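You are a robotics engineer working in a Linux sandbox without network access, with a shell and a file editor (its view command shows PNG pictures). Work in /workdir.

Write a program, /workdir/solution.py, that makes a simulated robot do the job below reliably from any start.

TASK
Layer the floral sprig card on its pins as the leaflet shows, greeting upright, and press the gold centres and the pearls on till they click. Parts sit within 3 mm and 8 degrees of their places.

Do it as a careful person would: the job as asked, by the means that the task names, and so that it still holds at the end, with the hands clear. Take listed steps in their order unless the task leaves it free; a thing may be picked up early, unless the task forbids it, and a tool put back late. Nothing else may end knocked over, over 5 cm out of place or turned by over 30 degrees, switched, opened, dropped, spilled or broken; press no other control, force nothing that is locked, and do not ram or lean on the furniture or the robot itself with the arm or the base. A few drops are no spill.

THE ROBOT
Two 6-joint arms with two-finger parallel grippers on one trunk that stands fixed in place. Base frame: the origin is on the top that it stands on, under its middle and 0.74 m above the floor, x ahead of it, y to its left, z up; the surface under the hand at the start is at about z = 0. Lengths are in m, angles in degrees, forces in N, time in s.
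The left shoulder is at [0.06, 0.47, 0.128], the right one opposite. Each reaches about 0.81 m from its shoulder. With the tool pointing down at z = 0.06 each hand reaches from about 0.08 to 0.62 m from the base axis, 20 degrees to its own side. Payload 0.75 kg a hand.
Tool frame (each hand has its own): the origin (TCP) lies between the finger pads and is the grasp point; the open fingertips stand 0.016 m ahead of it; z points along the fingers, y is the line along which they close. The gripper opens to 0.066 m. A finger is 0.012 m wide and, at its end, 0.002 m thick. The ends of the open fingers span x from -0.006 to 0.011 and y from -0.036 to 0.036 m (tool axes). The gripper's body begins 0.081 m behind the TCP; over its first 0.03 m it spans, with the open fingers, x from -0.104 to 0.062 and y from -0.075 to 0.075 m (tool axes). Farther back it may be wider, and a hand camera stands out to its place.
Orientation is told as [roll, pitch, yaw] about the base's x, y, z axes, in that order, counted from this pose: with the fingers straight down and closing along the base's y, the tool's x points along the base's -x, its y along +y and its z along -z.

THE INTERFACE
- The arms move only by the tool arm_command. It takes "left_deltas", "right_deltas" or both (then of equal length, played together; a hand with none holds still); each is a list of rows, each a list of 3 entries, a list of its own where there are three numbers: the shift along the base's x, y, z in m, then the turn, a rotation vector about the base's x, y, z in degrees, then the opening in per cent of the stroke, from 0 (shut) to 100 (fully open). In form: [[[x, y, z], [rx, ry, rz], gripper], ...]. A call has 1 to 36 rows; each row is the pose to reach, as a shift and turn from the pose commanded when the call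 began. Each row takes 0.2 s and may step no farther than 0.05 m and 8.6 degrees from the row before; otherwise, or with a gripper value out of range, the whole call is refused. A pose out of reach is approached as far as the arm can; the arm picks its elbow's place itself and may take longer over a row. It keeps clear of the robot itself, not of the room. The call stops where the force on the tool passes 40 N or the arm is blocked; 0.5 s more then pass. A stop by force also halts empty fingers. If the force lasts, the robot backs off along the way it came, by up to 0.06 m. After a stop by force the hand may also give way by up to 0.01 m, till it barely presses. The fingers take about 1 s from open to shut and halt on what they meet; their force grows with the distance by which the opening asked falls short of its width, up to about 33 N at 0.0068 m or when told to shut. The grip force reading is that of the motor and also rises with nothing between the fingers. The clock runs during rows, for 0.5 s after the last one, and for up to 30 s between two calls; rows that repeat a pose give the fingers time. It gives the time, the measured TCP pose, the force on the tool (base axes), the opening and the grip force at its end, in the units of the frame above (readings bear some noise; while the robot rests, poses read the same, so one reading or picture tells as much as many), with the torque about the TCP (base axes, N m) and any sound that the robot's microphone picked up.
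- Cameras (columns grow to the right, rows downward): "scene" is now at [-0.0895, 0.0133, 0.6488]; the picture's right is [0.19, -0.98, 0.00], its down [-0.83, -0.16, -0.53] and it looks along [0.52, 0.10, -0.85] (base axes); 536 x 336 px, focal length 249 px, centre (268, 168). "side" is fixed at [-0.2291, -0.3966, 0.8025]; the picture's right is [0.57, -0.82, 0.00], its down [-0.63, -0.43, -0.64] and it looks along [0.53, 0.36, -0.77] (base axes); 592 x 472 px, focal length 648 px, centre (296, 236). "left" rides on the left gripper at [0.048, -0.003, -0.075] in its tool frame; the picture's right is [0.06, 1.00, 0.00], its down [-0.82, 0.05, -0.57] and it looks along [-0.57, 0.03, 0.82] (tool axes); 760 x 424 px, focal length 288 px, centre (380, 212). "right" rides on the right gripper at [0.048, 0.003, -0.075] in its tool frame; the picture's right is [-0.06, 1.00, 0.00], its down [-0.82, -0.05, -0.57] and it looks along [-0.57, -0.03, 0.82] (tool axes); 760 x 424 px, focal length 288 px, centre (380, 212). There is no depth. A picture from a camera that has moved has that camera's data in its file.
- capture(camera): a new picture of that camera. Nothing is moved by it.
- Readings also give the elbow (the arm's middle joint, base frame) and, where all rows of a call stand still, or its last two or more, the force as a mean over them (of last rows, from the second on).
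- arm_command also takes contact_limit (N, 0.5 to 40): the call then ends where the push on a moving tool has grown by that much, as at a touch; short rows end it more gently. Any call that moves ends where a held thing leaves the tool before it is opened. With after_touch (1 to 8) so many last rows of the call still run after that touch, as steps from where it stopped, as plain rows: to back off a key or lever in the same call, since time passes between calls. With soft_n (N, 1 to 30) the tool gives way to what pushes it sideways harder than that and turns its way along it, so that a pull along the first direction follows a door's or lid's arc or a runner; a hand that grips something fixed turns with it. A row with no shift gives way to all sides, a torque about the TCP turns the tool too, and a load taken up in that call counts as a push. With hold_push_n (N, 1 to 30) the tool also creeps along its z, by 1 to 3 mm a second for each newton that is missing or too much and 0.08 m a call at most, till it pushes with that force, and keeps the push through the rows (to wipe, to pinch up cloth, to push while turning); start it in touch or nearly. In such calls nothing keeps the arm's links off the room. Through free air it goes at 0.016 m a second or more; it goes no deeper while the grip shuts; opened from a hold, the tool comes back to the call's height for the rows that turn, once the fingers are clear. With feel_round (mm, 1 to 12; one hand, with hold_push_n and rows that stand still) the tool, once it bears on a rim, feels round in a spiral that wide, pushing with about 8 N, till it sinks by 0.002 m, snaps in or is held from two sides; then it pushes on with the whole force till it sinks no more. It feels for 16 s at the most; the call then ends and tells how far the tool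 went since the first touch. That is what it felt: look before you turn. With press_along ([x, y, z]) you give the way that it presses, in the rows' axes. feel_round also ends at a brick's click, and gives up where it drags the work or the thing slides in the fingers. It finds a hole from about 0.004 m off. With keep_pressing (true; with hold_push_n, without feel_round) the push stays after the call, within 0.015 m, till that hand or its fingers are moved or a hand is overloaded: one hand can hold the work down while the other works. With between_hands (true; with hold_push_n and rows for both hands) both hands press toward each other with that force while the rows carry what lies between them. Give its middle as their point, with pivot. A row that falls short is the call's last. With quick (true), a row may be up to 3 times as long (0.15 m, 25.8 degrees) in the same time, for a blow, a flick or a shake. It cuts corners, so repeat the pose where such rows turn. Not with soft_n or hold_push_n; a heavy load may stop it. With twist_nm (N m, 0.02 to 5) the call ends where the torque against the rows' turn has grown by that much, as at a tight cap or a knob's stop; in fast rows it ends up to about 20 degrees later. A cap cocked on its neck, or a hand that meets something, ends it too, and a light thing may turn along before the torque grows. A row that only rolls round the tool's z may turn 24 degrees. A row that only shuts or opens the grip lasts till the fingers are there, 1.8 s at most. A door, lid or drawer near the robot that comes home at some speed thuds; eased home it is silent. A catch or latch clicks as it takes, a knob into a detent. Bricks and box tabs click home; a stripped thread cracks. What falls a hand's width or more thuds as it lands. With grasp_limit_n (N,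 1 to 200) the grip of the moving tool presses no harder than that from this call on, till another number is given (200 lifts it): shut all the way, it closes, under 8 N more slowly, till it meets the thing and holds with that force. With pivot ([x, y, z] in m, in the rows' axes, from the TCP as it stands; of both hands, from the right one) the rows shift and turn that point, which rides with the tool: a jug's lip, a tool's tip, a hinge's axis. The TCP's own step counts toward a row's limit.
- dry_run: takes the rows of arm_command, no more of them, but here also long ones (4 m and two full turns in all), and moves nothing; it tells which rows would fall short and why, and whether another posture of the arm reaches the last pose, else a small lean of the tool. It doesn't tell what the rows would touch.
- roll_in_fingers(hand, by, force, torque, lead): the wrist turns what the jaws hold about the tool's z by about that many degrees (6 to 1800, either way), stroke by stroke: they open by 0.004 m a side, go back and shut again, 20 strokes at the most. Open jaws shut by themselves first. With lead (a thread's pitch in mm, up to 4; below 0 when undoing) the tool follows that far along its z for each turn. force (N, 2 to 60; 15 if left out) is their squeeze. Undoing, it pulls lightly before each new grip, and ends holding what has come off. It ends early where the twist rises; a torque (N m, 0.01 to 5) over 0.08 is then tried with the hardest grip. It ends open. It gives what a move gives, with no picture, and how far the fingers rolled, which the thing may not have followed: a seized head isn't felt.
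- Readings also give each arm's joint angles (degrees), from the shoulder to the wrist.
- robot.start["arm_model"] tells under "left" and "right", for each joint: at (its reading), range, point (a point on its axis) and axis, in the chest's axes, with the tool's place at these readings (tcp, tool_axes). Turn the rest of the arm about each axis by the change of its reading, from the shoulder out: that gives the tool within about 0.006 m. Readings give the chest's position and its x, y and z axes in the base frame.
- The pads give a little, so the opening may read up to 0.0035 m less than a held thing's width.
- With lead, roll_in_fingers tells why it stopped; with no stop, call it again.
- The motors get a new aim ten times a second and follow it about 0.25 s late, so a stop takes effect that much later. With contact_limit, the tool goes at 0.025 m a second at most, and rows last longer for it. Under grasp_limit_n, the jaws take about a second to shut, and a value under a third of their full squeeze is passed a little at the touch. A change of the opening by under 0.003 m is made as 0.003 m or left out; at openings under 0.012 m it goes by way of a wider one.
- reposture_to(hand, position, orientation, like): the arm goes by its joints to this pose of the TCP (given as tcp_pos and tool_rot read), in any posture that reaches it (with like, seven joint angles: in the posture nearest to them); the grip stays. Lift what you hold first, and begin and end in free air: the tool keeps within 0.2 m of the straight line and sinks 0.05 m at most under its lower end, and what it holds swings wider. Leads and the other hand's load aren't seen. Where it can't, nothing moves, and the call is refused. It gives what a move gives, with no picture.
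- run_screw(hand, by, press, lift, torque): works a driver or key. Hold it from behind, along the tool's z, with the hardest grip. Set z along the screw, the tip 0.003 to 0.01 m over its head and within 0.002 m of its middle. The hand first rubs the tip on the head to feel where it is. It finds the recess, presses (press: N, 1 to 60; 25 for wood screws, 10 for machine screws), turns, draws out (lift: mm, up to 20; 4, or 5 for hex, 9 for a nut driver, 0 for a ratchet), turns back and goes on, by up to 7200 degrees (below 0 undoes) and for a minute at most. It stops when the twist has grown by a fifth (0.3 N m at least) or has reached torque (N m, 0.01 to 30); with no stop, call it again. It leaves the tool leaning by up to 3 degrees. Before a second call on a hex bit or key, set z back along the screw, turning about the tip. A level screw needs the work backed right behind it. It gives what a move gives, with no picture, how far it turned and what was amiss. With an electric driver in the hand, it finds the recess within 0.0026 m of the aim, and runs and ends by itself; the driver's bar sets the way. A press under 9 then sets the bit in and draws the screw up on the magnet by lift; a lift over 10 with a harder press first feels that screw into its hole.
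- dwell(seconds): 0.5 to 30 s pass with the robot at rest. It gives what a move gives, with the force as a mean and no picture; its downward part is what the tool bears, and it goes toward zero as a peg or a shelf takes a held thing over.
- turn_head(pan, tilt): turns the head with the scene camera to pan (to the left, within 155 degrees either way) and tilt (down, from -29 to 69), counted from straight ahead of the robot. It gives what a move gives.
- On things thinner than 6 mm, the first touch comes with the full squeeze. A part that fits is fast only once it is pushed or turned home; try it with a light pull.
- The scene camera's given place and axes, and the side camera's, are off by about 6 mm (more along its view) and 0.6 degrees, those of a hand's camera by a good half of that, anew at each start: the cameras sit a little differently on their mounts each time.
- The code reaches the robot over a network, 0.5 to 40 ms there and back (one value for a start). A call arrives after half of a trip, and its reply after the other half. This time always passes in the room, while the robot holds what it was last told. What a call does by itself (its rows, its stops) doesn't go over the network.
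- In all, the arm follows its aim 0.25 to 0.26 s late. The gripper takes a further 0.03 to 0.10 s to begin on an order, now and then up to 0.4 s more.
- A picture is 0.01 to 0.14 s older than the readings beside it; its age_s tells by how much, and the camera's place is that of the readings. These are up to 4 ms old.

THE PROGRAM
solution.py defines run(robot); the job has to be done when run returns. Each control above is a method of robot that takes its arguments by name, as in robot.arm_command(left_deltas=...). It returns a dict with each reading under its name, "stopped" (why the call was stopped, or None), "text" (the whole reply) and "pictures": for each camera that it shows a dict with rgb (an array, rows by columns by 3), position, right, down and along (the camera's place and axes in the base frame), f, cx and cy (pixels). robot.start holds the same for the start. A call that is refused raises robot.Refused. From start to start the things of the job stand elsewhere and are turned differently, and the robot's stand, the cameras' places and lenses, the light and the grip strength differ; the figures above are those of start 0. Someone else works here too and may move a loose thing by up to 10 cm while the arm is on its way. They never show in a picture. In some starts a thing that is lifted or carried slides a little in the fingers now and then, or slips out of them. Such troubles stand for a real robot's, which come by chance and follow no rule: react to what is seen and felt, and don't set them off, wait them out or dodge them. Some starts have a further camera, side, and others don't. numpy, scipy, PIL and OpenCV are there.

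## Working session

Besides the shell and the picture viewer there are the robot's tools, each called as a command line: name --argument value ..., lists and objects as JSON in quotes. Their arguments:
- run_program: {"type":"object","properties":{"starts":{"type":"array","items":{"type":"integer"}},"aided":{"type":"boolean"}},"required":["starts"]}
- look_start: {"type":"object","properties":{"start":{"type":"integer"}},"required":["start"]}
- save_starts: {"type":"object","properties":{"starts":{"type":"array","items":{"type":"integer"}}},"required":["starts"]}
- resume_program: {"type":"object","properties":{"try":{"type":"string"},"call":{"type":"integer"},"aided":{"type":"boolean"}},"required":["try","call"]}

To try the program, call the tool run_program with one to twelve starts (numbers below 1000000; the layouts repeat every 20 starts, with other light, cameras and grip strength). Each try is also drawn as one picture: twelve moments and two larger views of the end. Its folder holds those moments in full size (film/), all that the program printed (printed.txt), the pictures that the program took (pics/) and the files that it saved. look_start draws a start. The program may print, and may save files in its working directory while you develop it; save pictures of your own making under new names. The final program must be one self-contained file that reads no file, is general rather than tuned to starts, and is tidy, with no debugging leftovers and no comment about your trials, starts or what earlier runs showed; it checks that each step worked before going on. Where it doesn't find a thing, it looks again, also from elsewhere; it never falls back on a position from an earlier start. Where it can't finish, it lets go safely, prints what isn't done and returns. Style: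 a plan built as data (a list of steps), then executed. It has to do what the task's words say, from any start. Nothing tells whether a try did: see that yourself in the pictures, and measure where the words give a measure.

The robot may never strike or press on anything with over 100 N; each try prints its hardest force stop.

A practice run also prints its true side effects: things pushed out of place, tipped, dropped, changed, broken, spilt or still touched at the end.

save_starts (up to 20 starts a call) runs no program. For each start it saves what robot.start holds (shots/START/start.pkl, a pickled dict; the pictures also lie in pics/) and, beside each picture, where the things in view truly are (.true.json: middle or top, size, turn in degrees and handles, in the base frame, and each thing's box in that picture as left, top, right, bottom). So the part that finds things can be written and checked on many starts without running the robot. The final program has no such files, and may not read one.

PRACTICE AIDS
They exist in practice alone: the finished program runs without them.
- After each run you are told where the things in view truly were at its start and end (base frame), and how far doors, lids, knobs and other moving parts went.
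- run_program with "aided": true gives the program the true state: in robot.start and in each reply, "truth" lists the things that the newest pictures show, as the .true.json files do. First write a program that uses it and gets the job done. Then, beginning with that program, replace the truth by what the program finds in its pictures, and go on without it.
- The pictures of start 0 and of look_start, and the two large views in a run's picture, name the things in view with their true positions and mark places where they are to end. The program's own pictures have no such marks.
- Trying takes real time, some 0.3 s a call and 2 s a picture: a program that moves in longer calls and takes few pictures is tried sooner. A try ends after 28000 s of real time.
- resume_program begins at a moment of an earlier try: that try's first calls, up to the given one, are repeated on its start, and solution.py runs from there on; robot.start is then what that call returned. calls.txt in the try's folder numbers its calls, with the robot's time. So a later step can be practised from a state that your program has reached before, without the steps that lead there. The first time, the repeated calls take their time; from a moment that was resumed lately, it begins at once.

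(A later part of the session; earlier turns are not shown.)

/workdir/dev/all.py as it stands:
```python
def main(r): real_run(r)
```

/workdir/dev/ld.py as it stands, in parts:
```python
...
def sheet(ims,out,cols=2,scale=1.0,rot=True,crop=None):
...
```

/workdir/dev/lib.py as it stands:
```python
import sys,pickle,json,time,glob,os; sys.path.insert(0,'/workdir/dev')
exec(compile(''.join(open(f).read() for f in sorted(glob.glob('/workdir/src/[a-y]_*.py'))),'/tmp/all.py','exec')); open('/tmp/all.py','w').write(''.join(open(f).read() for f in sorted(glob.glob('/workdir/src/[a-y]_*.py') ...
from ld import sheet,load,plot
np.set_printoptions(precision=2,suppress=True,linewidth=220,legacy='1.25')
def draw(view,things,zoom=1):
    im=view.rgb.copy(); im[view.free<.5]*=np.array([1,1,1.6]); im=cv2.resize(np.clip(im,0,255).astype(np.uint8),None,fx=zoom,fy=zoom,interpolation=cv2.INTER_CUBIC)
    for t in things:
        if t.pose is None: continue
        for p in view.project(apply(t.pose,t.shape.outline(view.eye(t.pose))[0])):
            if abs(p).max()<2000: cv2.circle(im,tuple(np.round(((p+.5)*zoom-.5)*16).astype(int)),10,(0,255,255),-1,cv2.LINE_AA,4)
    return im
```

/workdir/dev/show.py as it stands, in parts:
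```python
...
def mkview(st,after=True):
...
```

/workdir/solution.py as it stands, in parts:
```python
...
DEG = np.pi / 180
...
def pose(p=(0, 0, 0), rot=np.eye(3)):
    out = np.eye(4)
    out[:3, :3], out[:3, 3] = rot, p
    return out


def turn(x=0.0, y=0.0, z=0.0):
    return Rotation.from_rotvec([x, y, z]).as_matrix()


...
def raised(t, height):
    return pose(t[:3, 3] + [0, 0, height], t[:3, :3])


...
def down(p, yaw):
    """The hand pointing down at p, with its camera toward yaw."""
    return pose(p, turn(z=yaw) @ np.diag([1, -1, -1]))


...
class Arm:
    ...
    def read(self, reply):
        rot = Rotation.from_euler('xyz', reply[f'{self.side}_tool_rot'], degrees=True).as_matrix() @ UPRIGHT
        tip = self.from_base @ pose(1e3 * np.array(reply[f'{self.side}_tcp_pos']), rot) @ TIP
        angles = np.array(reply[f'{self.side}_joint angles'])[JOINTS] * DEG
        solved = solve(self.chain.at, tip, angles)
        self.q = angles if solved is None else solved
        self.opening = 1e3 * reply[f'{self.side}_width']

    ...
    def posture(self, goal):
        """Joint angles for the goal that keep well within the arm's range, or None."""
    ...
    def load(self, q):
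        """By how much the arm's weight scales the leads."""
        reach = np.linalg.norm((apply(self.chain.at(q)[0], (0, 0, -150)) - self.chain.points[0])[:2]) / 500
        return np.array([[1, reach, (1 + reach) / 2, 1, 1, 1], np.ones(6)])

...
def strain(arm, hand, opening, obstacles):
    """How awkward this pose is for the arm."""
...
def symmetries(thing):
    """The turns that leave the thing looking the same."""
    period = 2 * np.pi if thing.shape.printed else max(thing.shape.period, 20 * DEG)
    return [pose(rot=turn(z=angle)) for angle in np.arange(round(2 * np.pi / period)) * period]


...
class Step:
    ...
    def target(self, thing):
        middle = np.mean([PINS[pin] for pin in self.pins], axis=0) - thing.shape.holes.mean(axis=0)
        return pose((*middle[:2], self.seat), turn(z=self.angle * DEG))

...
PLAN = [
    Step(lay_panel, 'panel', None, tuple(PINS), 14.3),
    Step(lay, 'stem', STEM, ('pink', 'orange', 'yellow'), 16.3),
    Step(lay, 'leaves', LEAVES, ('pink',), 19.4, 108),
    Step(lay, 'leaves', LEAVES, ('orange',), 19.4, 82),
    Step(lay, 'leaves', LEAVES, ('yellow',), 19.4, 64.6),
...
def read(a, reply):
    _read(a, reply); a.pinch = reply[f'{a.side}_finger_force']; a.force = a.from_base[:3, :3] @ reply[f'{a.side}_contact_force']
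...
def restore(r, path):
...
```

```bash
cd /workdir; python3 - <<'E'
exec(open('/workdir/dev/lib.py').read())
looks,moves=load('026_start22')
for n,side,rows,q0,o0,q,o,bias,hand,F,op in moves:
    if 100<=n<=153 and side=='right': print(n,(q/DEG).round(1),hand[:3,3].round(1),hand[:3,2].round(2))
E
python3 - <<'E'
exec(open('/workdir/solution.py').read())
class R: start={}
b,d=restore(R,'/workdir/runs/026_start22/ck_100.pkl')
arm=b.arms['right']; s=PLAN[2]; t=b.things['leaves 3']
print(arm.chain.points[0])
for lean in (0,6,-6,12,-12,18,-18,25,-25):
    grasp=down((0,0,-1.5),0)@pose(rot=turn(y=lean*DEG))
    for tt in symmetries(t):
        h=raised(s.target(t),3.5)@tt@grasp
        q=arm.posture(raised(h,70-h[2,3])); q2=arm.posture(raised(h,40-h[2,3]))
        print(lean,None if q is None else (q/DEG).round(),None if q2 is None else (q2/DEG).round(), strain(arm,h,20,np.zeros((0,3))))
E
```

```text
102 [ 35.1  17.2  97.9  -4.1  70.5 -51.9] [292.  134.1  55.5] [ 0.1   0.   -0.99]
104 [ 34.4  19.7 100.8  -3.3  65.4 -52.4] [294.  132.8  23.5] [ 0.1  -0.01 -0.99]
106 [ 34.5  20.3 100.8  -3.5  65.1 -52.3] [294.6 133.7  18.9] [ 0.1  -0.01 -0.99]
107 [ 34.4  20.3 100.9  -3.7  64.9 -52.3] [295.3 134.4  18.8] [ 0.11 -0.01 -0.99]
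108 [ 34.3  20.3 100.8  -3.6  65.  -52.3] [295.7 134.6  18.8] [ 0.11 -0.01 -0.99]
109 [ 34.4  20.3 100.8  -3.7  65.1 -52.2] [295.8 134.6  19. ] [ 0.11 -0.01 -0.99]
110 [ 34.2  20.2 100.7  -3.6  65.5 -52.5] [297.3 134.1  19.9] [ 0.11 -0.01 -0.99]
111 [ 34.2  19.6 100.8  -3.3  66.  -52.2] [296.9 132.7  24.3] [ 0.1  -0.01 -0.99]
112 [ 34.2  19.2 100.7  -3.1  65.8 -52.2] [295.3 133.6  27.2] [ 0.1  -0.01 -1.  ]
113 [ 34.2  17.4  99.   -2.7  69.6 -52.6] [294.9 132.3  48.3] [ 0.09 -0.01 -1.  ]
115 [  70.7   54.7   34.5   -3.3   90.5 -128.9] [-44.7   4.3  41.5] [-0.01  0.09 -1.  ]
117 [  70.7   55.8   34.2   -4.    90.4 -128.9] [-42.4   6.1  31.1] [ 0.01  0.09 -1.  ]
118 [  70.7   55.2   34.    -3.8   90.6 -128.7] [-43.6   5.9  38.2] [-0.01  0.1  -1.  ]
119 [  70.8   55.7   33.9   -4.    90.2 -128.6] [-44.4   6.4  34. ] [-0.   0.1 -1. ]
120 [  70.7   54.7   35.1   -4.1   89.7 -128.7] [-43.2   7.1  38.6] [-0.01  0.1  -0.99]
121 [  70.7   54.7   35.3   -4.    89.3 -128.6] [-44.1   6.7  36.9] [-0.01  0.1  -0.99]
122 [  70.7   55.    34.9   -4.    90.  -128.6] [-42.5   5.9  35.7] [-0.   0.1 -1. ]
124 [  70.7   56.8   31.1   -4.    92.7 -128.6] [-43.6   6.5  37.4] [ 0.01  0.09 -1.  ]
125 [  70.8   57.2   30.6   -4.    93.1 -128.6] [-43.2   6.3  35.5] [ 0.01  0.09 -1.  ]
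126 [  70.7   57.2   30.7   -3.9   92.9 -128.6] [-43.7   6.3  35.5] [ 0.01  0.09 -1.  ]
128 [  70.1   58.9   26.7   -2.8   95.1 -129.2] [-45.1   9.5  39.1] [ 0.01  0.07 -1.  ]
129 [  70.1   59.2   26.8   -2.1   95.8 -129.3] [-42.8   6.1  35.1] [ 0.02  0.06 -1.  ]
130 [  70.1   59.1   26.7   -2.1   95.5 -129.3] [-44.6   6.4  36.3] [ 0.01  0.06 -1.  ]
131 [  70.1   59.1   26.8   -2.2   95.5 -129.3] [-43.7   6.5  35.6] [ 0.01  0.06 -1.  ]
133 [  70.1   59.4   27.    -2.2   95.5 -129.3] [-43.2   6.5  32.2] [ 0.02  0.06 -1.  ]
135 [  70.1   59.9   26.8   -2.1   95.7 -129.3] [-42.5   5.9  28.7] [ 0.03  0.05 -1.  ]
137 [  70.1   61.1   25.1   -2.1   96.3 -129.2] [-43.9   6.4  23.5] [ 0.03  0.05 -1.  ]
138 [  70.1   61.2   25.    -2.1   96.4 -129.2] [-44.    6.4  23.5] [ 0.03  0.05 -1.  ]
139 [  70.1   61.1   25.1   -2.1   96.1 -129.2] [-44.5   6.6  23.2] [ 0.03  0.05 -1.  ]
140 [  70.    61.2   25.7   -2.1   96.  -129.3] [-42.8   6.   19. ] [ 0.04  0.05 -1.  ]
142 [  70.    61.6   24.9   -2.1   96.5 -129.3] [-42.7   6.2  19.4] [ 0.04  0.05 -1.  ]
143 [  70.    61.8   23.6   -2.2   97.4 -129.3] [-43.5   6.6  24.8] [ 0.04  0.05 -1.  ]
144 [  70.    61.9   23.3   -2.2   97.8 -129.2] [-43.1   6.4  25.4] [ 0.04  0.05 -1.  ]
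145 [  70.    62.    20.1   -2.2   99.7 -129.3] [-45.7   7.1  40.7] [ 0.02  0.06 -1.  ]
146 [  70.    62.1   18.4   -2.1  101.6 -129.3] [-43.5   6.3  48.5] [ 0.03  0.05 -1.  ]
147 [  70.    64.2   15.2   -2.1  103.3 -129.2] [-43.4   5.9  42.8] [ 0.04  0.05 -1.  ]
148 [  70.    64.7   12.3   -2.   104.9 -129.3] [-44.5   6.2  53.5] [ 0.02  0.05 -1.  ]
149 [  70.    62.9   13.9   -2.   104.2 -129.2] [-45.    6.3  63.4] [ 0.01  0.06 -1.  ]
150 [  70.    64.5   14.2   -2.1  104.1 -129.3] [-42.9   5.7  45.8] [ 0.04  0.05 -1.  ]
151 [  70.    63.2   13.3   -1.9  104.  -129.3] [-47.2   7.   63.3] [-0.    0.06 -1.  ]
152 [  70.    64.5   12.9   -2.   105.1 -129.3] [-42.8   5.2  52.3] [ 0.03  0.05 -1.  ]
153 [  70.    62.6   15.4   -1.9  103.3 -129.2] [-45.2   6.   59.2] [ 0.01  0.05 -1.  ]
[ 504.54 -202.01   80.  ]
0 None [  69.   59.   25.    1.   97. -128.] inf
0 None None inf
6 [  71.   53.   33.   -3.   92. -127.] [  71.   52.   40.   -3.   86. -126.] 2.416542768207847
6 None None inf
-6 None None inf
-6 [70. 55. 28. -3. 95. 52.] [70. 54. 35. -3. 89. 53.] 3.0966821683901484
12 [  72.   47.   44.   -8.   84. -124.] [  72.   48.   49.   -9.   79. -123.] 1.1210871190501197
12 None None inf
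-12 None None inf
-12 [72. 49. 41. -8. 86. 55.] [72. 49. 46. -8. 80. 56.] 1.224953477055363
18 [  74.   43.   52.  -14.   77. -120.] [  74.   45.   56.  -14.   72. -119.] 0.5844266843502195
18 None None inf
-18 None None inf
-18 [ 74.  45.  49. -14.  78.  59.] [ 74.  46.  53. -14.  73.  60.] 0.511197995063978
25 [  76.   40.   60.  -21.   70. -114.] [  76.   42.   63.  -22.   66. -112.] 0.398740776231887
25 None None inf
-25 None None inf
-25 [ 76.  41.  58. -21.  71.  65.] [ 76.  43.  61. -22.  67.  67.] 0.24233548962443188
```

```bash
cd /workdir; sed -n '280,330p' runs/026_start31/printed.txt | cut -c1-220; python3 dev/show.py 026_start31 149 150 z=3 crop=280,130,480,330; cp v/s.png v/s1.png;  python3 dev/show.py 026_start31 149 150 z=3 crop=280,130,480,330 raw=1
```

```text
   examine small yellow True 59 65 moved [ 0.5 -0.1 -0.3] to [46.5  7.9 25.3] [ 0.6 -0.1  0.2]
  look 109 call 417 r at [47.  7. 66.] innov [-0.65 -0.03 -0.03] hits 746 / 824
PLACED small yellow [ 0.5 -0.1 -0.3] 0.2 truth [([48.0, 8.0, 29.0], 0.0, 0, [0.025, 0.034])]
small yellow (yellow pin): done
CHECKPOINT 417 step 11 clock 514.3
 grasp centre 2 left at [-132.7  174.1    9. ] yaw 177 lean 0 width 12.5
   examine centre 2 True 74 74 moved [-1.3  0.2 -0. ] to [-133.9  174.2    9. ] [ 0.  -0.  -2.9]
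   examine pearl 1 True 64 72 moved [ 1.  -1.5  0. ] to [-64.6 163.1   9. ] [-0.   0.  -2.9]
  look 110 call 420 l at [-135.  174.   51.] innov [-2.09  0.77  0.84] hits 350 / 477
   examine centre 2 True 74 74 moved [-0. -0. -0.] to [-133.9  174.2    9. ] [-0.  -0.  -2.9]
  look 111 call 422 l at [-133.  174.   19.] innov [-0.2  -0.07 -0.52] hits 227 / 270
  settle True xy [1.4 0.4 2.1 0.4] z [-4.3  2.1 -4.1  0.2] rot [-0.2  0.2  0.6] F [-4. -4.  2.]
  squeezed (20, 6.0) opening 12.2 pinch 14.9
  settle True xy [0.  1.2 0.4] z [8.  6.  1.4] rot [-0.2  0.2 -0. ] F [ 9.  9. -4.]
  look 112 call 431 l at [-135.  173.   40.] innov [-0.02  0.02  0.01] hits 198 / 249 grip [ 0.83 -0.05  5.31] is [-135.48  173.23   34.54] [ 0.1 -0.7 -2.8] 40 43
  look 113 call 433 l at [-42.   6.  49.] innov [-0.41  0.04 -0.53] hits 551 / 747 grip [ 0.98 -0.04  5.3 ] is [-42.96   6.06  43.4 ] [0.1 0.8 0.2] 37 42
  settle True xy [1.  1.3 0.1 0.9 0.4] z [-5.4  2.1 -1.6 -0.7 -0.7] rot [ 0.3 -1.2 -0.1] F [-5. -2.  0.]
  look 114 call 438 l at [-42.   6.  44.] innov [0.06 0.25 0.13] hits 512 / 711 grip [ 0.97 -0.03  5.28] is [-42.87   5.51  38.83] [-0.4  1.2  0.1] 38 42
  settle True xy [0.5] z [-0.8] rot [ 0.5 -1.6 -0.2] F [-5. -2.  0.]
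  look 115 call 440 l at [-42.   5.  37.] innov [0.12 0.38 0.22] hits 476 / 658 grip [-3.36  0.16  5.69] is [-39.08   4.97  30.94] [ -2.4 -21.4   3.6] 41 45
centre (pink pin): it missed its pins
  TROUBLE truth [([105.0, 167.0, 16.0], 65.0, 0, [0.009, 0.023]), ([-43.0, 5.0, 38.0], 135.0, 1, [0.031, 0.045]), ([0.0, 102.0, 16.0], 0.0, 0, [0.009, 0.023])]
CHECKPOINT 440 step 11 clock 549.5
  look 116 call 441 l at [-42.   5.  37.] innov [ 0.01  0.02 -0.15] hits 476 / 664 grip [-4.01  0.22  6.15] is [-38.44   5.04  30.31] [ -2.5 -23.1   5.1] 42 50
  settle True xy [0.  0.5 0.5] z [7.4 4.6 1.9] rot [ 0.   0.3 -0. ] F [ 8.  3. -6.]
CHECKPOINT 443 step 11 clock 551.8
  look 117 call 445 l at [-46.   5.  51.] innov [-1.98  0.55  0.08] hits 443 / 490 grip [ 1.33 -0.09  4.95] is [-48.82   2.67  47.53] [ 3.3 27.7 43.2] 39 43
  settle False xy [6.8 6.2 6.5 5.6 5.2 4.9 5. ] z [ -9.5 -10.1  -9.8  -9.5  -8.5  -8.1  -7.8] rot [  8.9 -12.5   0.2] F [16.  7. -2.]
  look 118 call 452 l at [-45.   4.  50.] innov [-0.42  0.98 -0.24] hits 472 / 529 grip [ 1.29 -0.12  5.11] is [-46.79   2.93  45.43] [-0.5 14.8 35.1] 39 43
  settle False xy [4.8 3.8 4.  3.4 3.1 1.7 1.7] z [-7.4 -6.8 -5.9 -6.  -5.6 -5.  -4.3] rot [ 2.8 -1.4  1.4] F [12.  5. -2.]
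  look 119 call 459 l at [-41.   4.  47.] innov [ 0.23 -0.22 -0.23] hits 516 / 593 grip [ 1.03 -0.1   5.39] is [-41.86   3.45  41.79] [-1.5  2.5 39.8] 39 43
  settle True xy [1.9 2.3 0.5 0.1] z [-3.8 -0.7 -1.1 -0.2] rot [ 0.4 -0.1  0.2] F [-6. -3.  2.]
  look 120 call 463 l at [-41.   6.  44.] innov [0.49 0.21 0.24] hits 508 / 592 grip [ 0.93 -0.13  5.51] is [-41.88   5.57  38.33] [-0.5 -0.4 40.3] 33 42
  settle True xy [0.7 0.4] z [-0.3 -0.4] rot [ 0.4 -0.  -0.3] F [-7. -3. -2.]
  look 121 call 465 l at [-43.   6.  44.] innov [-0.16  0.02 -0.31] hits 527 / 590 grip [ 0.88 -0.14  5.59] is [-42.94   5.1   38.03] [-0.6 -0.1 40.6] 35 42
  settle True xy [0.5] z [-0.] rot [ 0.5  0.1 -0.6] F [-7. -3. -2.]
  look 122 call 467 l at [-43.   5.  38.] innov [ 0.38  0.26 -0.07] hits 494 / 582 grip [-3.29 -0.13  6.15] is [-39.97   7.21  31.48] [  0.4 -23.8  35.2] 43 46
centre (pink pin): it missed its pins
  TROUBLE truth [([105.0, 167.0, 16.0], 65.0, 0, [0.009, 0.023]), ([-44.0, 4.0, 39.0], 171.0, 2, [0.031, 0.046]), ([0.0, 102.0, 16.0], 0.0, 0, [0.009, 0.023])]
CHECKPOINT 467 step 11 clock 582.4
  look 123 call 468 l at [-43.   5.  37.] innov [ 0.02 -0.03 -0.12] hits 485 / 582 grip [-4.19 -0.07  7.56] is [-39.21   7.78  29.98] [ -2.2 -24.   40.1] 43 47
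  settle True xy [0.  0.7 2.7 0.4] z [6.6 3.7 1.8 0.2] rot [-0.2  0.4 -0. ] F [ 0.  0. -2.]
CHECKPOINT 471 step 11 clock 585.6
  look 124 call 474 l at [-40. 109.  28.] innov [-2.36 -0.47  0.5 ] hits 428 / 541 grip [ 0.47 -0.03  6.04] is [-37.28 108.54  22.26] [  1.4  21.9 179.3] 37 42
  settle False xy [1.4 1.2 2.1 3.1 3.1] z [-11.2 -10.9 -10.4 -10.9 -11.1] rot [ 0.  11.9 -0.2] F [-5. -4.  1.]
  settle True xy [0.  0.3 0.6] z [6.  3.9 2.2] rot [-0. -0. -0.] F [ 1.  1. -6.]
centre (pink pin): it slid in the fingers
  TROUBLE truth [([105.0, 167.0, 16.0], 65.0, 0, [0.009, 0.023]), ([-40.0, 109.0, 29.0], -51.0, 21, [0.02, 0.039]), ([0.0, 102.0, 16.0], 0.0, 0, [0.009, 0.023])]
CHECKPOINT 483 step 11 clock 607.3
CHECKPOINT 483 step 11 clock 607.3
 grasp centre 2 left at [-40. 110.   9.] yaw -140 lean 0 width 12.5
```

View /workdir/v/s1.png

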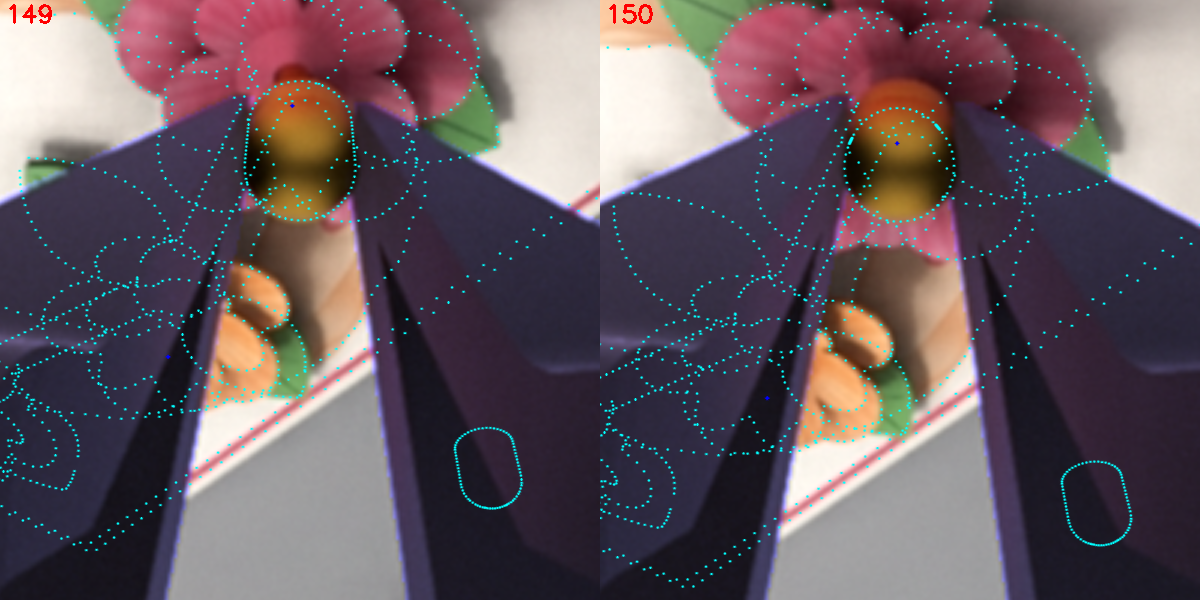

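View /workdir/v/s.png

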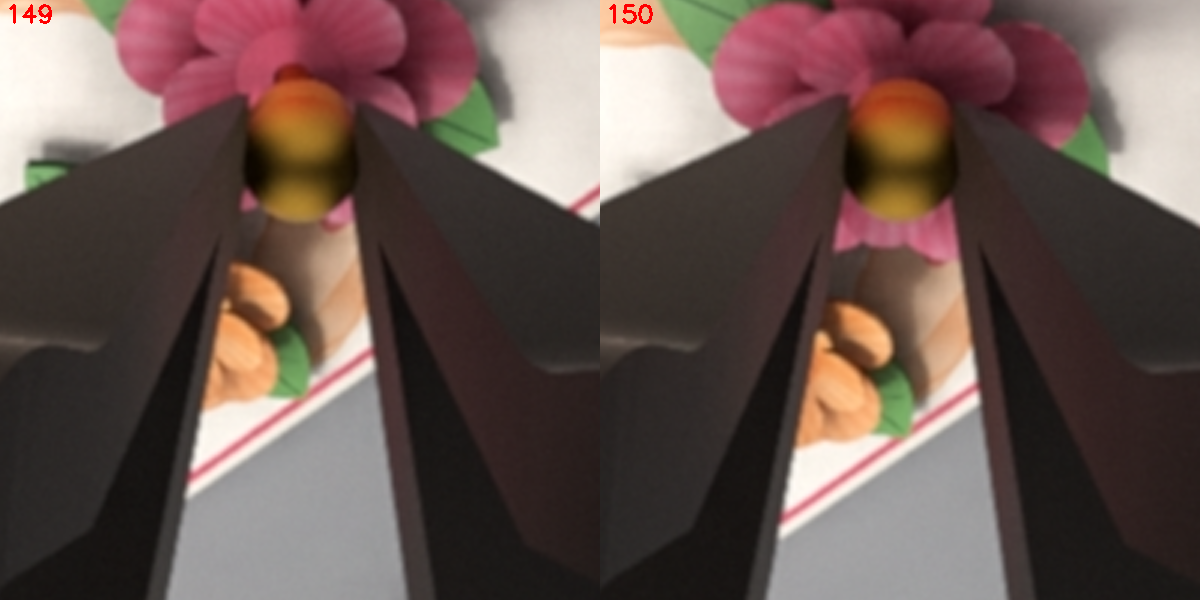

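```bash
cd /workdir; cat dev/ld.py; cat > dev/t_gold.py <<'E'
exec(open('/workdir/dev/show.py').read().split("if __name__")[0])
import itertools
ims=[]
for run in ('025_start25','025_start33','026_start33','025_start31'):
    looks,moves=load(run)
    ks=[k for k,l in enumerate(looks) if l['held'] and l['held'].startswith('centre')]
    print(run,[(k,looks[k]['after'][:3,3].round().astype(int).tolist()) for k in ks])
E
python3 dev/t_gold.py
```

```text
import pickle, numpy as np, cv2
from PIL import Image
def load(run): return pickle.load(open(f'/workdir/runs/{run}/data.pkl','rb'))
def sheet(ims,out,cols=2,scale=1.0,rot=True,crop=None):
    L=[]
    for a in ims:
        i=Image.fromarray(np.ascontiguousarray(a))
        if crop: i=i.crop(crop)
        if rot: i=i.rotate(180)
        if scale!=1: i=i.resize((int(i.width*scale),int(i.height*scale)),Image.BICUBIC)
        L.append(i)
    w=max(i.width for i in L);h=max(i.height for i in L)
    W=Image.new('RGB',(w*cols,h*((len(L)+cols-1)//cols)))
    for j,i in enumerate(L): W.paste(i,((j%cols)*w,(j//cols)*h))
    W.save('/workdir/v/'+out+'.png')
def plot(panels,out,cols=3,W=560,H=380):
    ims=[]; COL=[(200,0,0),(0,140,0),(0,0,220),(200,120,0),(150,0,150),(0,150,150)]
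    for title,series in panels:
        im=np.full((H,W,3),255,np.uint8)
        X=np.concatenate([np.asarray(s[0],float) for s in series]);Y=np.concatenate([np.asarray(s[1],float) for s in series])
        x0,x1,y0,y1=X.min(),X.max()+1e-9,Y.min(),Y.max()+1e-9
        f=lambda x,y:(int(60+(x-x0)/(x1-x0)*(W-75)),int(H-30-(y-y0)/(y1-y0)*(H-55)))
        for t in np.linspace(0,1,5):
            cv2.line(im,f(x0,y0+t*(y1-y0)),f(x1,y0+t*(y1-y0)),(220,220,220)); cv2.putText(im,f'{y0+t*(y1-y0):.2f}',(0,f(x0,y0+t*(y1-y0))[1]),0,.4,(0,0,0))
            cv2.line(im,f(x0+t*(x1-x0),y0),f(x0+t*(x1-x0),y1),(220,220,220)); cv2.putText(im,f'{x0+t*(x1-x0):.2f}',(f(x0+t*(x1-x0),y0)[0]-25,H-10),0,.4,(0,0,0))
        for s,c in zip(series,COL*5):
            pts=[f(x,y) for x,y in zip(s[0],s[1])]
            if len(s)<3: cv2.polylines(im,[np.array(pts)],False,c,1,cv2.LINE_AA)
            for p in pts: cv2.circle(im,p,2,c,-1)
        cv2.putText(im,title,(60,15),0,.5,(0,0,0)); ims.append(im)
    sheet(ims,out,cols,rot=False)
025_start25 [(138, [-111, 170, 42]), (139, [-43, 6, 51]), (140, [-42, 5, 43]), (143, [-50, 104, 43]), (144, [4, 21, 51]), (145, [2, 22, 42]), (146, [3, 21, 42]), (149, [1, 104, 45]), (150, [47, 8, 51]), (151, [46, 8, 44]), (152, [46, 8, 45])]
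025_start33 [(107, [77, 159, 42]), (108, [-43, 6, 46]), (109, [-43, 5, 42]), (112, [-1, 103, 45]), (113, [2, 21, 50]), (114, [2, 21, 45]), (115, [2, 20, 47]), (116, [2, 20, 45]), (119, [-102, 101, 41]), (120, [45, 6, 48]), (121, [46, 8, 41])]
026_start33 [(108, [77, 159, 42]), (109, [-44, 5, 49]), (110, [-44, 5, 45]), (111, [-43, 5, 40]), (112, [-43, 5, 38]), (113, [-43, 5, 37]), (114, [-43, 5, 37]), (115, [-40, 110, 31]), (118, [-37, 113, 41]), (119, [-43, 5, 50]), (120, [-42, 5, 43]), (121, [-43, 4, 43]), (122, [-44, 4, 38]), (123, [-44, 4, 38]), (124, [-43, 115, 29]), (127, [-44, 114, 43]), (128, [-44, 4, 50]), (129, [-41, 4, 44]), (130, [-42, 3, 40]), (131, [-41, 4, 40]), (132, [-40, 4, 39]), (133, [-40, 4, 39]), (134, [-39, 109, 17]), (137, [-38, 109, 41]), (138, [-43, 5, 48]), (139, [-44, 4, 44]), (140, [-45, 4, 39]), (141, [-44, 4, 35]), (142, [-44, 4, 35]), (143, [-40, 114, 28])]
025_start31 [(140, [-75, 134, 36]), (141, [-45, 4, 47]), (142, [-42, 5, 44]), (151, [-64, 30, 47]), (152, [-39, 3, 46]), (153, [-35, 109, 20]), (156, [-42, 112, 51]), (157, [-45, 4, 51]), (158, [-44, 5, 46]), (159, [-45, 0, 42]), (160, [-44, 4, 48]), (161, [-44, 5, 44]), (162, [-45, 6, 45]), (163, [-44, 5, 44]), (164, [-45, 3, 44])]
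```

```bash
cd /workdir; cat > dev/t_gold.py <<'E'
exec(open('/workdir/dev/show.py').read().split("if __name__")[0])
ims=[]
for run,ks in (('025_start25',(138,140,145,151)),('025_start33',(109,116,121)),('026_start33',(112,141)),('026_start31',(150,))):
    looks,moves=load(run)
    for k in ks:
        v,T=mkview(looks[k]); crop=(320,140,440,260)
        im=v.rgb[crop[1]:crop[3],crop[0]:crop[2]]
        c=v.colours[crop[1]:crop[3],crop[0]:crop[2]]
        b=np.clip(128+c[...,1]*128,0,255); r=np.clip(128+c[...,0]*100,0,255)
        col=np.vstack([im,np.dstack([b]*3),np.dstack([r]*3)])
        ims.append(cv2.resize(col.astype(np.uint8),None,fx=1.6,fy=1.6,interpolation=cv2.INTER_CUBIC))
        print(run,k); 
        if k in (140,145,151,141): print(np.c_[np.arange(150,225,3),v.colours[150:225:3,380]].round(2).T)
sheet(ims,'s',10,rot=False)
E
python3 dev/t_gold.py
```

```text
025_start25 138
025_start25 140
[[150.   153.   156.   159.   162.   165.   168.   171.   174.   177.   180.   183.   186.   189.   192.   195.   198.   201.   204.   207.   210.   213.   216.   219.   222.  ]
 [  0.94   0.65   0.67   0.66   0.55   0.43   0.33   0.3    0.28   0.28   0.28   0.31   0.32   0.35   0.61   0.66   0.62   0.61   0.58   0.51   0.22   0.19   0.27   0.41   0.41]
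 [  0.17  -0.34  -0.55  -0.69  -0.79  -0.9   -0.93  -0.94  -0.98  -1.02  -1.1   -1.02  -0.85  -0.45   0.04   0.17   0.17   0.16   0.15   0.09  -0.08  -0.13  -0.22  -0.43  -0.44]
 [ -1.3   -0.83  -0.72  -0.74  -0.71  -0.72  -0.74  -0.88  -1.13  -1.42  -1.4   -1.08  -0.75  -0.49  -0.67  -0.56  -0.47  -0.41  -0.38  -0.9   -1.51  -1.68  -1.99  -0.86  -0.25]]
025_start25 145
[[150.   153.   156.   159.   162.   165.   168.   171.   174.   177.   180.   183.   186.   189.   192.   195.   198.   201.   204.   207.   210.   213.   216.   219.   222.  ]
 [  0.51   0.44   0.42   0.41   0.39   0.38   0.36   0.34   0.31   0.29   0.29   0.3    0.3    0.28   0.27   0.33   0.32   0.32   0.16   0.05   0.04   0.04   0.04   0.09   0.39]
 [ -0.6   -0.83  -0.97  -1.04  -1.05  -1.03  -1.02  -1.04  -1.02  -1.08  -1.08  -1.2   -1.03  -0.64  -0.31  -0.31  -0.31  -0.28  -0.13  -0.06  -0.06  -0.06  -0.05  -0.05   0.02]
 [ -0.39  -0.32  -0.32  -0.34  -0.34  -0.37  -0.47  -0.68  -0.92  -1.25  -1.53  -1.68  -1.36  -0.88  -0.27  -0.21  -0.16  -0.14   0.06   0.21   0.24   0.25   0.26   0.25  -0.08]]
025_start25 151
[[150.   153.   156.   159.   162.   165.   168.   171.   174.   177.   180.   183.   186.   189.   192.   195.   198.   201.   204.   207.   210.   213.   216.   219.   222.  ]
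 [  0.24   0.35   0.39   0.38   0.38   0.37   0.35   0.31   0.3    0.29   0.27   0.27   0.27   0.19   0.07   0.08   0.37   0.08   0.01  -0.01  -0.01  -0.    -0.    -0.    -0.01]
 [ -0.89  -1.07  -1.1   -1.12  -1.11  -1.08  -1.01  -0.95  -0.97  -1.03  -0.98  -0.98  -0.86  -0.47  -0.13  -0.08   0.02  -0.07  -0.05  -0.01  -0.01  -0.01  -0.    -0.    -0.  ]
 [ -0.52  -0.6   -0.64  -0.68  -0.67  -0.7   -0.75  -0.84  -1.1   -1.42  -1.38  -1.07  -0.79  -0.43   0.26   0.38   0.11   0.38   0.22   0.01   0.04   0.06   0.08   0.09   0.1 ]]
025_start33 109
025_start33 116
025_start33 121
026_start33 112
026_start33 141
[[150.   153.   156.   159.   162.   165.   168.   171.   174.   177.   180.   183.   186.   189.   192.   195.   198.   201.   204.   207.   210.   213.   216.   219.   222.  ]
 [  0.77   0.55   0.41   0.33   0.3    0.28   0.29   0.31   0.29   0.29   0.31   0.36   0.65   0.69   0.62   0.59   0.59   0.46   0.28   0.28   0.31   0.31   0.32   0.31   0.33]
 [ -0.82  -0.99  -1.07  -1.02  -0.98  -1.04  -1.13  -1.17  -1.02  -1.01  -0.98  -0.7    0.08   0.22   0.18   0.18   0.18  -0.01  -0.19  -0.19  -0.22  -0.22  -0.21  -0.22  -0.23]
 [ -0.7   -0.62  -0.69  -0.78  -0.98  -1.28  -1.55  -1.46  -0.96  -0.66  -0.5   -0.35  -0.37  -0.37  -0.3   -0.23  -0.21  -0.48  -0.57  -0.52  -0.58  -0.58  -0.63  -0.7   -0.78]]
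026_start31 150
```

View /workdir/v/s.png

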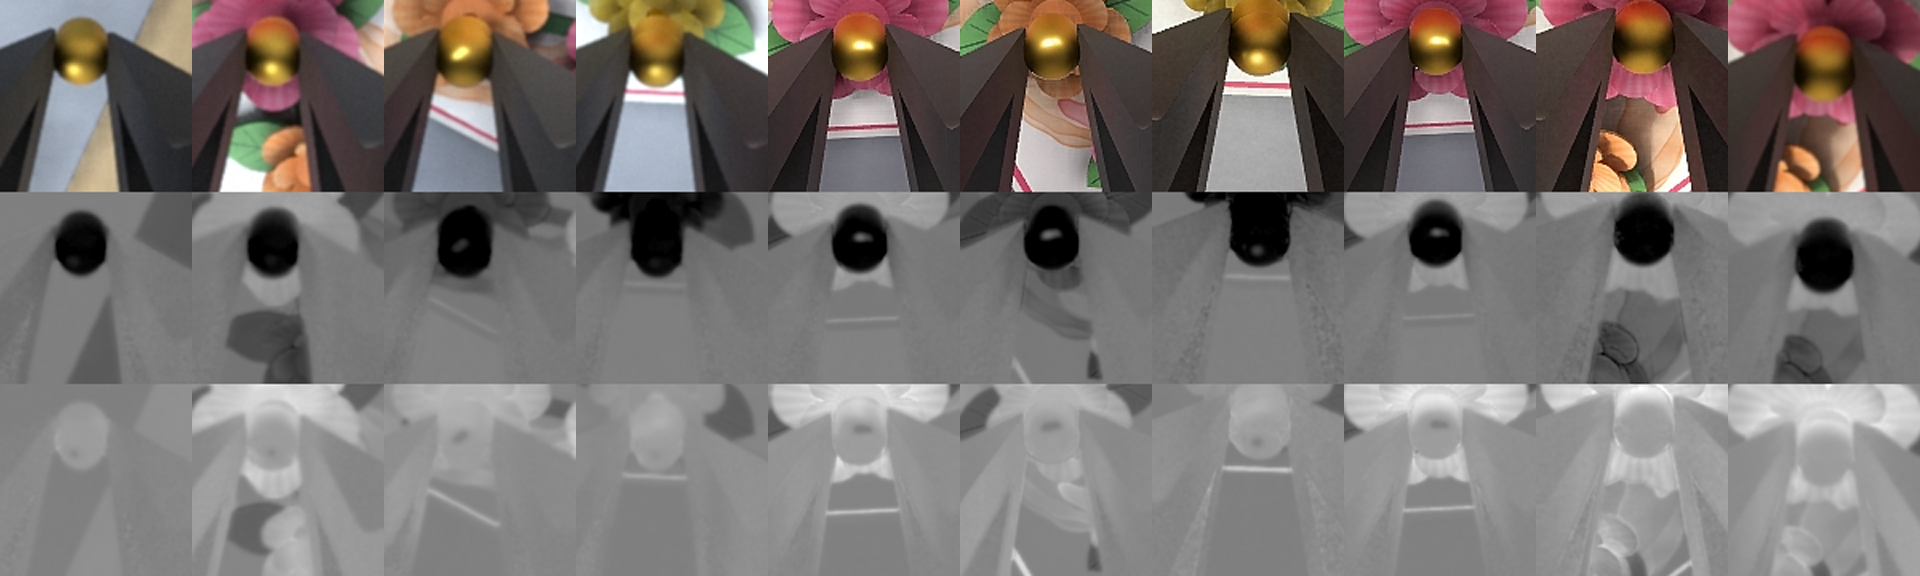

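```bash
cd /workdir; sed -n '52,150p' runs/026_start27/printed.txt | cut -c1-200
```

```text
 grasp stem left at [-229.7  137.2   21. ] yaw 180 lean 0 width 14.2
  look 22 call 84 l at [-231.  138.   53.] innov [ 0.45  0.05 -0.41] hits 433 / 534
   examine stem True 171 185 moved [-0. -0. -0.] to [-229.8  137.1   21. ] [-0.   0.   0.1]
  look 23 call 86 l at [-227.  138.   24.] innov [ 0.07 -0.24 -0.1 ] hits 198 / 211
  settle True xy [2.5 0.3] z [-4.1  0.9] rot [ 0.3 -0.5  0.1] F [1. 1. 3.]
  squeezed (7, 9.664170738907846) opening 13.8 pinch 8.3
  settle True xy [0.  0.4 0.3 0.6] z [8.  6.5 3.8 2. ] rot [-0.   0.1  0.2] F [ 4.  6. -4.]
  look 24 call 94 l at [-230.  135.   46.] innov [-0.14  0.09  0.02] hits 264 / 296 grip [-0.68  0.07 -2.13] is [-229.64  135.45   48.46] [-0.1 -7.9 -1.5] 189 196
  look 25 call 96 l at [ 2. 23. 43.] innov [ 0.42 -0.22  0.76] hits 386 / 419 grip [-1.16 -0.04 -1.79] is [ 2.93 22.56 44.57] [-2.2 -0.  -4.5] 154 172
  settle False xy [1.4 0.7 0.8 0.5 0.8 0.8 1.2] z [-6.6 -3.1 -0.9 -1.   2.2  0.9  0.1] rot [ 0.8 -0.1  0.1] F [10.  3. -4.]
  look 26 call 103 l at [ 0. 21. 36.] innov [0.18 0.32 0.17] hits 383 / 418 grip [-1.17 -0.04 -1.83] is [ 1.53 21.28 38.13] [-0.5 -0.3 -0.2] 157 172
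  settle True xy [1.  1.1 0.4] z [-0.1 -0.2 -0.7] rot [ 0.7  0.2 -0. ] F [ 5.  2. -2.]
  look 27 call 107 l at [ 0. 20. 31.] innov [ 0.03 -0.28 -0.2 ] hits 349 / 387 grip [-1.14 -0.07 -2.22] is [ 1.58 20.24 33.18] [-2.  0. -0.] 154 171
  look 28 call 109 l at [-0. 20. 28.] innov [0.02 0.19 0.29] hits 325 / 375 grip [-1.66 -0.11 -2.86] is [ 1.92 20.4  30.48] [-3.3 -3.2 -0.7] 153 175
  look 29 call 111 l at [-0. 20. 24.] innov [-0.16  0.27 -0.21] hits 302 / 354 grip [-2.11 -0.12 -3.06] is [ 2.29 20.46 26.2 ] [-2.9 -9.  -0.7] 154 184
stem: it missed its pins
  TROUBLE truth [([-2.0, 0.0, 28.0], -1.0, 9, [0.014, 0.043])]
CHECKPOINT 111 step 1 clock 181.4
  look 30 call 112 l at [-0. 20. 23.] innov [-0.    0.01 -0.04] hits 309 / 356 grip [-2.08 -0.12 -3.02] is [ 2.26 20.46 26.12] [-3.1 -9.3 -0.7] 159 185
  settle True xy [0.  0.6 0.8 0.7 0.9 0.9 1. ] z [20.5 17.4 12.9 10.3  7.4  4.1 -0.4] rot [-0.4  1.3 -0.1] F [ 9.  2. -3.]
CHECKPOINT 118 step 1 clock 187.3
  look 31 call 120 l at [ 1. 20. 41.] innov [-0.13 -0.35  0.63] hits 350 / 380 grip [-2.24 -0.09 -3.31] is [ 4.3  20.08 43.16] [ 1.8 -3.4 -1. ] 170 183
  settle True xy [2.1 1.2 0.8 0.3] z [-5.2 -1.8  0.3 -0.2] rot [ 0.1 -0.1  0.3] F [ 3.  1. -0.]
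  look 32 call 124 l at [-1. 21. 36.] innov [ 0.03 -0.18 -0.07] hits 336 / 373 grip [-2.16 -0.09 -3.4 ] is [ 2.7  20.73 38.22] [-0.  -0.8 -0.2] 163 183
  settle True xy [0.5] z [-0.2] rot [0.1 0.5 0.2] F [ 3.  1. -0.]
  look 33 call 126 l at [-1. 20. 30.] innov [-0.22  0.13 -0.19] hits 333 / 367 grip [-2.08 -0.12 -3.39] is [ 1.77 20.47 32.54] [-1.2 -1.1 -0.3] 163 183
  look 34 call 128 l at [-2. 20. 27.] innov [ 0.02 -0.14  0.  ] hits 309 / 365 grip [-2.49 -0.19 -4.02] is [ 1.86 20.47 29.54] [-1.6 -5.3 -0.9] 139 183
  look 35 call 130 l at [-3. 20. 22.] innov [ 0.17 -0.02  0.18] hits 333 / 370 grip [-2.96 -0.1  -4.99] is [ 2.1  20.44 25.82] [-2.2 -9.1 -0.3] 167 193
stem: it missed its pins
  TROUBLE truth [([-2.0, 0.0, 28.0], 0.0, 10, [0.012, 0.044])]
CHECKPOINT 130 step 1 clock 197.7
  look 36 call 131 l at [-3. 20. 22.] innov [-0.01  0.02 -0.11] hits 328 / 371 grip [-2.85 -0.07 -5.27] is [ 2.1  20.48 26.02] [-1.6 -9.3 -0.2] 164 194
  settle True xy [0.  0.8 0.4 0.7 0.6 0.6 0.5 0.7] z [21.8 18.5 13.9 10.5  8.5  6.2  4.   1.7] rot [-0.4  0.9 -0. ] F [12.  6. -4.]
CHECKPOINT 138 step 1 clock 204.6
   examine centre 2 True 74 74 moved [-1.9  0.5  0. ] to [-114.1  168.5    9. ] [-0.  -0.  -2.9]
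  look 37 call 140 l at [-86. 119.  17.] innov [-0.71 -0.8   0.93] hits 274 / 300 grip [-2.94 -0.09 -5.36] is [-80.73 118.72  19.9 ] [-0.  -2.4 -0.8] 167 193
  settle False xy [1.4 0.7 0.5 0.5 0.5] z [-6.2 -3.2 -3.1 -2.8 -2.9] rot [0.8 1.9 2.6] F [-12.  -8.  11.]
  settle True xy [0.  0.9 1.8] z [ 6.   4.3 -1.4] rot [-0.2  0.7  0. ] F [16.  9. -5.]
stem: it slid in the fingers
  TROUBLE truth [([-84.0, 99.0, 21.0], -1.0, 4, [0.014, 0.027])]
CHECKPOINT 149 step 1 clock 219.6
CHECKPOINT 151 step 1 clock 222.5
 grasp stem left at [-80. 120.   9.] yaw 180 lean 0 width 14.2
  look 38 call 153 l at [-79. 122.  44.] innov [-0.43  0.17  0.52] hits 405 / 443
   examine stem True 169 180 moved [-0.3  1.2  0. ] to [-80.3 121.2   9. ] [-0.  -0.  -1.9]
  look 39 call 155 l at [-81. 122.  10.] innov [ 0.09  0.03 -0.11] hits 337 / 388
  settle True xy [0.7] z [-0.6] rot [-0.1 -0.2  0.3] F [4. 3. 3.]
  squeezed (7, 9.664170738907846) opening 13.7 pinch 7.7
  settle True xy [0.  0.6 1.6] z [8.  6.5 2.3] rot [-0.3  0.5  0.1] F [ 8.  5. -4.]
  look 40 call 161 l at [-77. 125.  37.] innov [-0.01 -0.05  0.05] hits 422 / 450 grip [ 0.12 -0.03  0.86] is [-77.25 124.59  36.28] [ 1.4 -1.3 -1.8] 185 198
  look 41 call 163 l at [ 5. 21. 44.] innov [ 0.18 -0.02 -0.43] hits 430 / 466 grip [ 0.1  -0.04  0.92] is [ 5.22 20.55 42.73] [ 0.1 -0.6 -0.1] 184 198
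  settle False xy [1.4 1.  2.5 1.2 0.7 0.1 0.4] z [-4.7  1.3 -1.8  1.5 -0.9  1.3  1.3] rot [ 0.1 -0.4  0.2] F [ 8.  2. -5.]
  look 42 call 170 l at [ 4. 21. 38.] innov [-0.17 -0.18  0.43] hits 400 / 446 grip [ 0.1  -0.05  0.94] is [ 4.23 20.92 37.11] [-0.   0.1 -0.2] 179 197
  settle True xy [0.4] z [0.9] rot [ 0.2 -0.5  0.2] F [ 8.  2. -5.]
  look 43 call 172 l at [ 5. 21. 35.] innov [-0.09 -0.06 -0.37] hits 398 / 438 grip [0.04 0.   0.74] is [ 4.46 21.36 34.21] [ 0.2 -0.2 -0.3] 186 198
  look 44 call 174 l at [ 4. 21. 34.] innov [0.11 0.07 0.07] hits 392 / 430 grip [-0.03 -0.06 -0.6 ] is [ 4.44 21.35 34.12] [-3.2  1.  -0.2] 182 196
stem: it missed its pins
  TROUBLE truth [([1.0, 2.0, 38.0], -1.0, 5, [0.032, 0.044])]
CHECKPOINT 174 step 1 clock 247.4
  look 45 call 175 l at [ 4. 21. 33.] innov [-0.01  0.02 -0.18] hits 390 / 431 grip [-0.01 -0.1  -0.8 ] is [ 4.4  21.33 34.15] [-4.4  1.2 -0.3] 182 197
  settle True xy [0.  0.3 1.  0.3] z [10.7  9.5  4.   2. ] rot [-0.2  0.4 -0. ] F [ 6.  3. -6.]
CHECKPOINT 178 step 1 clock 250.5
  look 46 call 180 l at [ 1. 22. 42.] innov [ 0.11 -0.28  0.06] hits 426 / 478 grip [ 0.   -0.11 -0.82] is [ 1.39 21.5  42.64] [-0.1 -0.3 -0.1] 179 198
  settle False xy [0.5 0.7 0.6 1.2 0.2 0.9 1.2] z [-4.6  2.2 -0.1 -1.1  2.4 -1.2  0.6] rot [ 0.4 -0.4  0. ] F [2. 0. 4.]
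  look 47 call 187 l at [ 2. 22. 37.] innov [-0.11  0.09  0.14] hits 402 / 458 grip [-0.   -0.11 -0.86] is [ 2.   21.78 37.59] [-0.3  0.1 -0. ] 173 197
  settle True xy [1.1 0.2] z [0.4 0.1] rot [ 0.6 -0.7  0.1] F [-4. -2. -0.]
  look 48 call 190 l at [ 0. 21. 33.] innov [-0.06 -0.01 -0.16] hits 381 / 435 grip [-0.03 -0.18 -1.01] is [ 0.23 20.93 34.1 ] [-1.7 -0.6 -0.1] 177 197
  look 49 call 192 l at [-0. 21. 28.] innov [0.12 0.26 0.01] hits 360 / 413 grip [-0.5  -0.13 -5.91] is [ 0.16 20.9  34.24] [-0.8 -0.1 -0. ] 173 201
stem: it missed its pins
  TROUBLE truth [([-3.0, 1.0, 36.0], 0.0, 0, [0.035, 0.038])]
CHECKPOINT 192 step 1 clock 266.2
  look 50 call 193 l at [-0. 21. 28.] innov [ 0.01 -0.    0.  ] hits 355 / 413 grip [-0.49 -0.13 -5.97] is [ 0.17 20.9  34.3 ] [-0.8 -0.1 -0.1] 173 201
  settle True xy [0.  0.2 1.  1.1 1.  0.9] z [15.6 12.6  9.8  6.   3.1  0.2] rot [-0.3  0.5  0.2] F [ 3.  2. -7.]
CHECKPOINT 198 step 1 clock 271.2
  look 51 call 200 l at [-80. 122.  20.] innov [ 0.07 -0.12 -0.08] hits 360 / 385 grip [-0.51 -0.11 -6.04] is [-79.37 121.83  25.55] [ 0.5 -0.  -0. ] 176 201
  settle True xy [2.  0.9 0.1] z [-9.1 -4.4 -0.2] rot [ 0.4 -0.5  0. ] F [-7. -5.  2.]
  settle True xy [0.  0.4] z [6.  1.6] rot [-0.2  0.1 -0. ] F [ 5.  4. -6.]
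stem: it slid in the fingers
  TROUBLE truth [([-82.0, 102.0, 27.0], 0.0, 1, [0.025, 0.029])]
CHECKPOINT 206 step 1 clock 282.1
  settle True xy [0.  1.5] z [6.  0.4] rot [-0.3  0.7 -0.1] F [ 5.  3. -5.]
CHECKPOINT 208 step 1 clock 284.2
 grasp stem left at [-80. 120.   9.] yaw 180 lean 0 width 14.2
  look 52 call 210 l at [-79. 120.  45.] innov [ 0.03 -0.02 -0.23] hits 413 / 447
   examine stem True 162 180 moved [-0.1 -0.3  0. ] to [-80.1 119.7   9. ] [-0.  -0.   0.1]
  look 53 call 212 l at [-79. 121.  14.] innov [ 0.07 -0.03  0.16] hits 362 / 398
  settle True xy [1.7 0.2] z [-4.9 -0.2] rot [ 0.1 -0.2  0.1] F [-3. -3.  5.]
  squeezed (7, 9.664170738907846) opening 13.9 pinch 7.9
  settle True xy [0. 0.] z [8.  0.9] rot [-0.3  0.3  0.2] F [13. 12. -4.]
  look 54 call 218 l at [-81. 117.  36.] innov [0.03 0.13 0.35] hits 409 / 431 grip [0.31 0.05 0.51] is [-81.39 117.12  35.43] [ 0.2 -0.7 -0.3] 177 190
  look 55 call 220 l at [ 2. 20. 44.] innov [ 0.04 -0.05 -0.15] hits 409 / 449 grip [0.31 0.03 0.56] is [ 1.56 20.26 43.02] [ 0.  -0.2  0.2] 178 190
  settle True xy [2.6 0.5 1.4 0.2] z [-5.   2.3  1.8 -0.3] rot [-0.4 -0.1  0.1] F [ 7.  3. -4.]
  look 56 call 224 l at [ 3. 23. 39.] innov [-0.    0.03  0.16] hits 406 / 446 grip [0.29 0.03 0.6 ] is [ 2.31 22.84 38.43] [ 0.5 -0.2 -0.1] 176 190
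  settle True xy [0.2] z [-0.4] rot [-0.3 -0.2  0.1] F [ 7.  3. -4.]
  look 57 call 226 l at [ 2. 22. 33.] innov [ 0.13 -0.13 -0.15] hits 372 / 414 grip [0.22 0.01 0.62] is [ 2.17 21.58 32.8 ] [-0.5  0.1 -0.2] 168 191
  look 58 call 228 l at [ 2. 21. 30.] innov [-0.25 -0.06 -0.14] hits 360 / 405 grip [0.37 0.04 0.3 ] is [ 1.83 21.1  29.7 ] [-0.2  2.5 -0. ] 164 188
  settle True xy [1.4 0.9] z [-4.3 -1.1] rot [-0.8 -1.1  0.2] F [16.  6. -2.]
  look 59 call 230 l at [ 3. 22. 27.] innov [0.03 0.01 0.42] hits 357 / 406 grip [0.42 0.04 0.34] is [ 2.36 21.73 26.84] [0.5 2.3 0.2] 167 191
  settle True xy [0.  0.3 0.5] z [ 6.   3.8 -0.6] rot [-0.1  0.4  0.1] F [13.  6. -3.]
```

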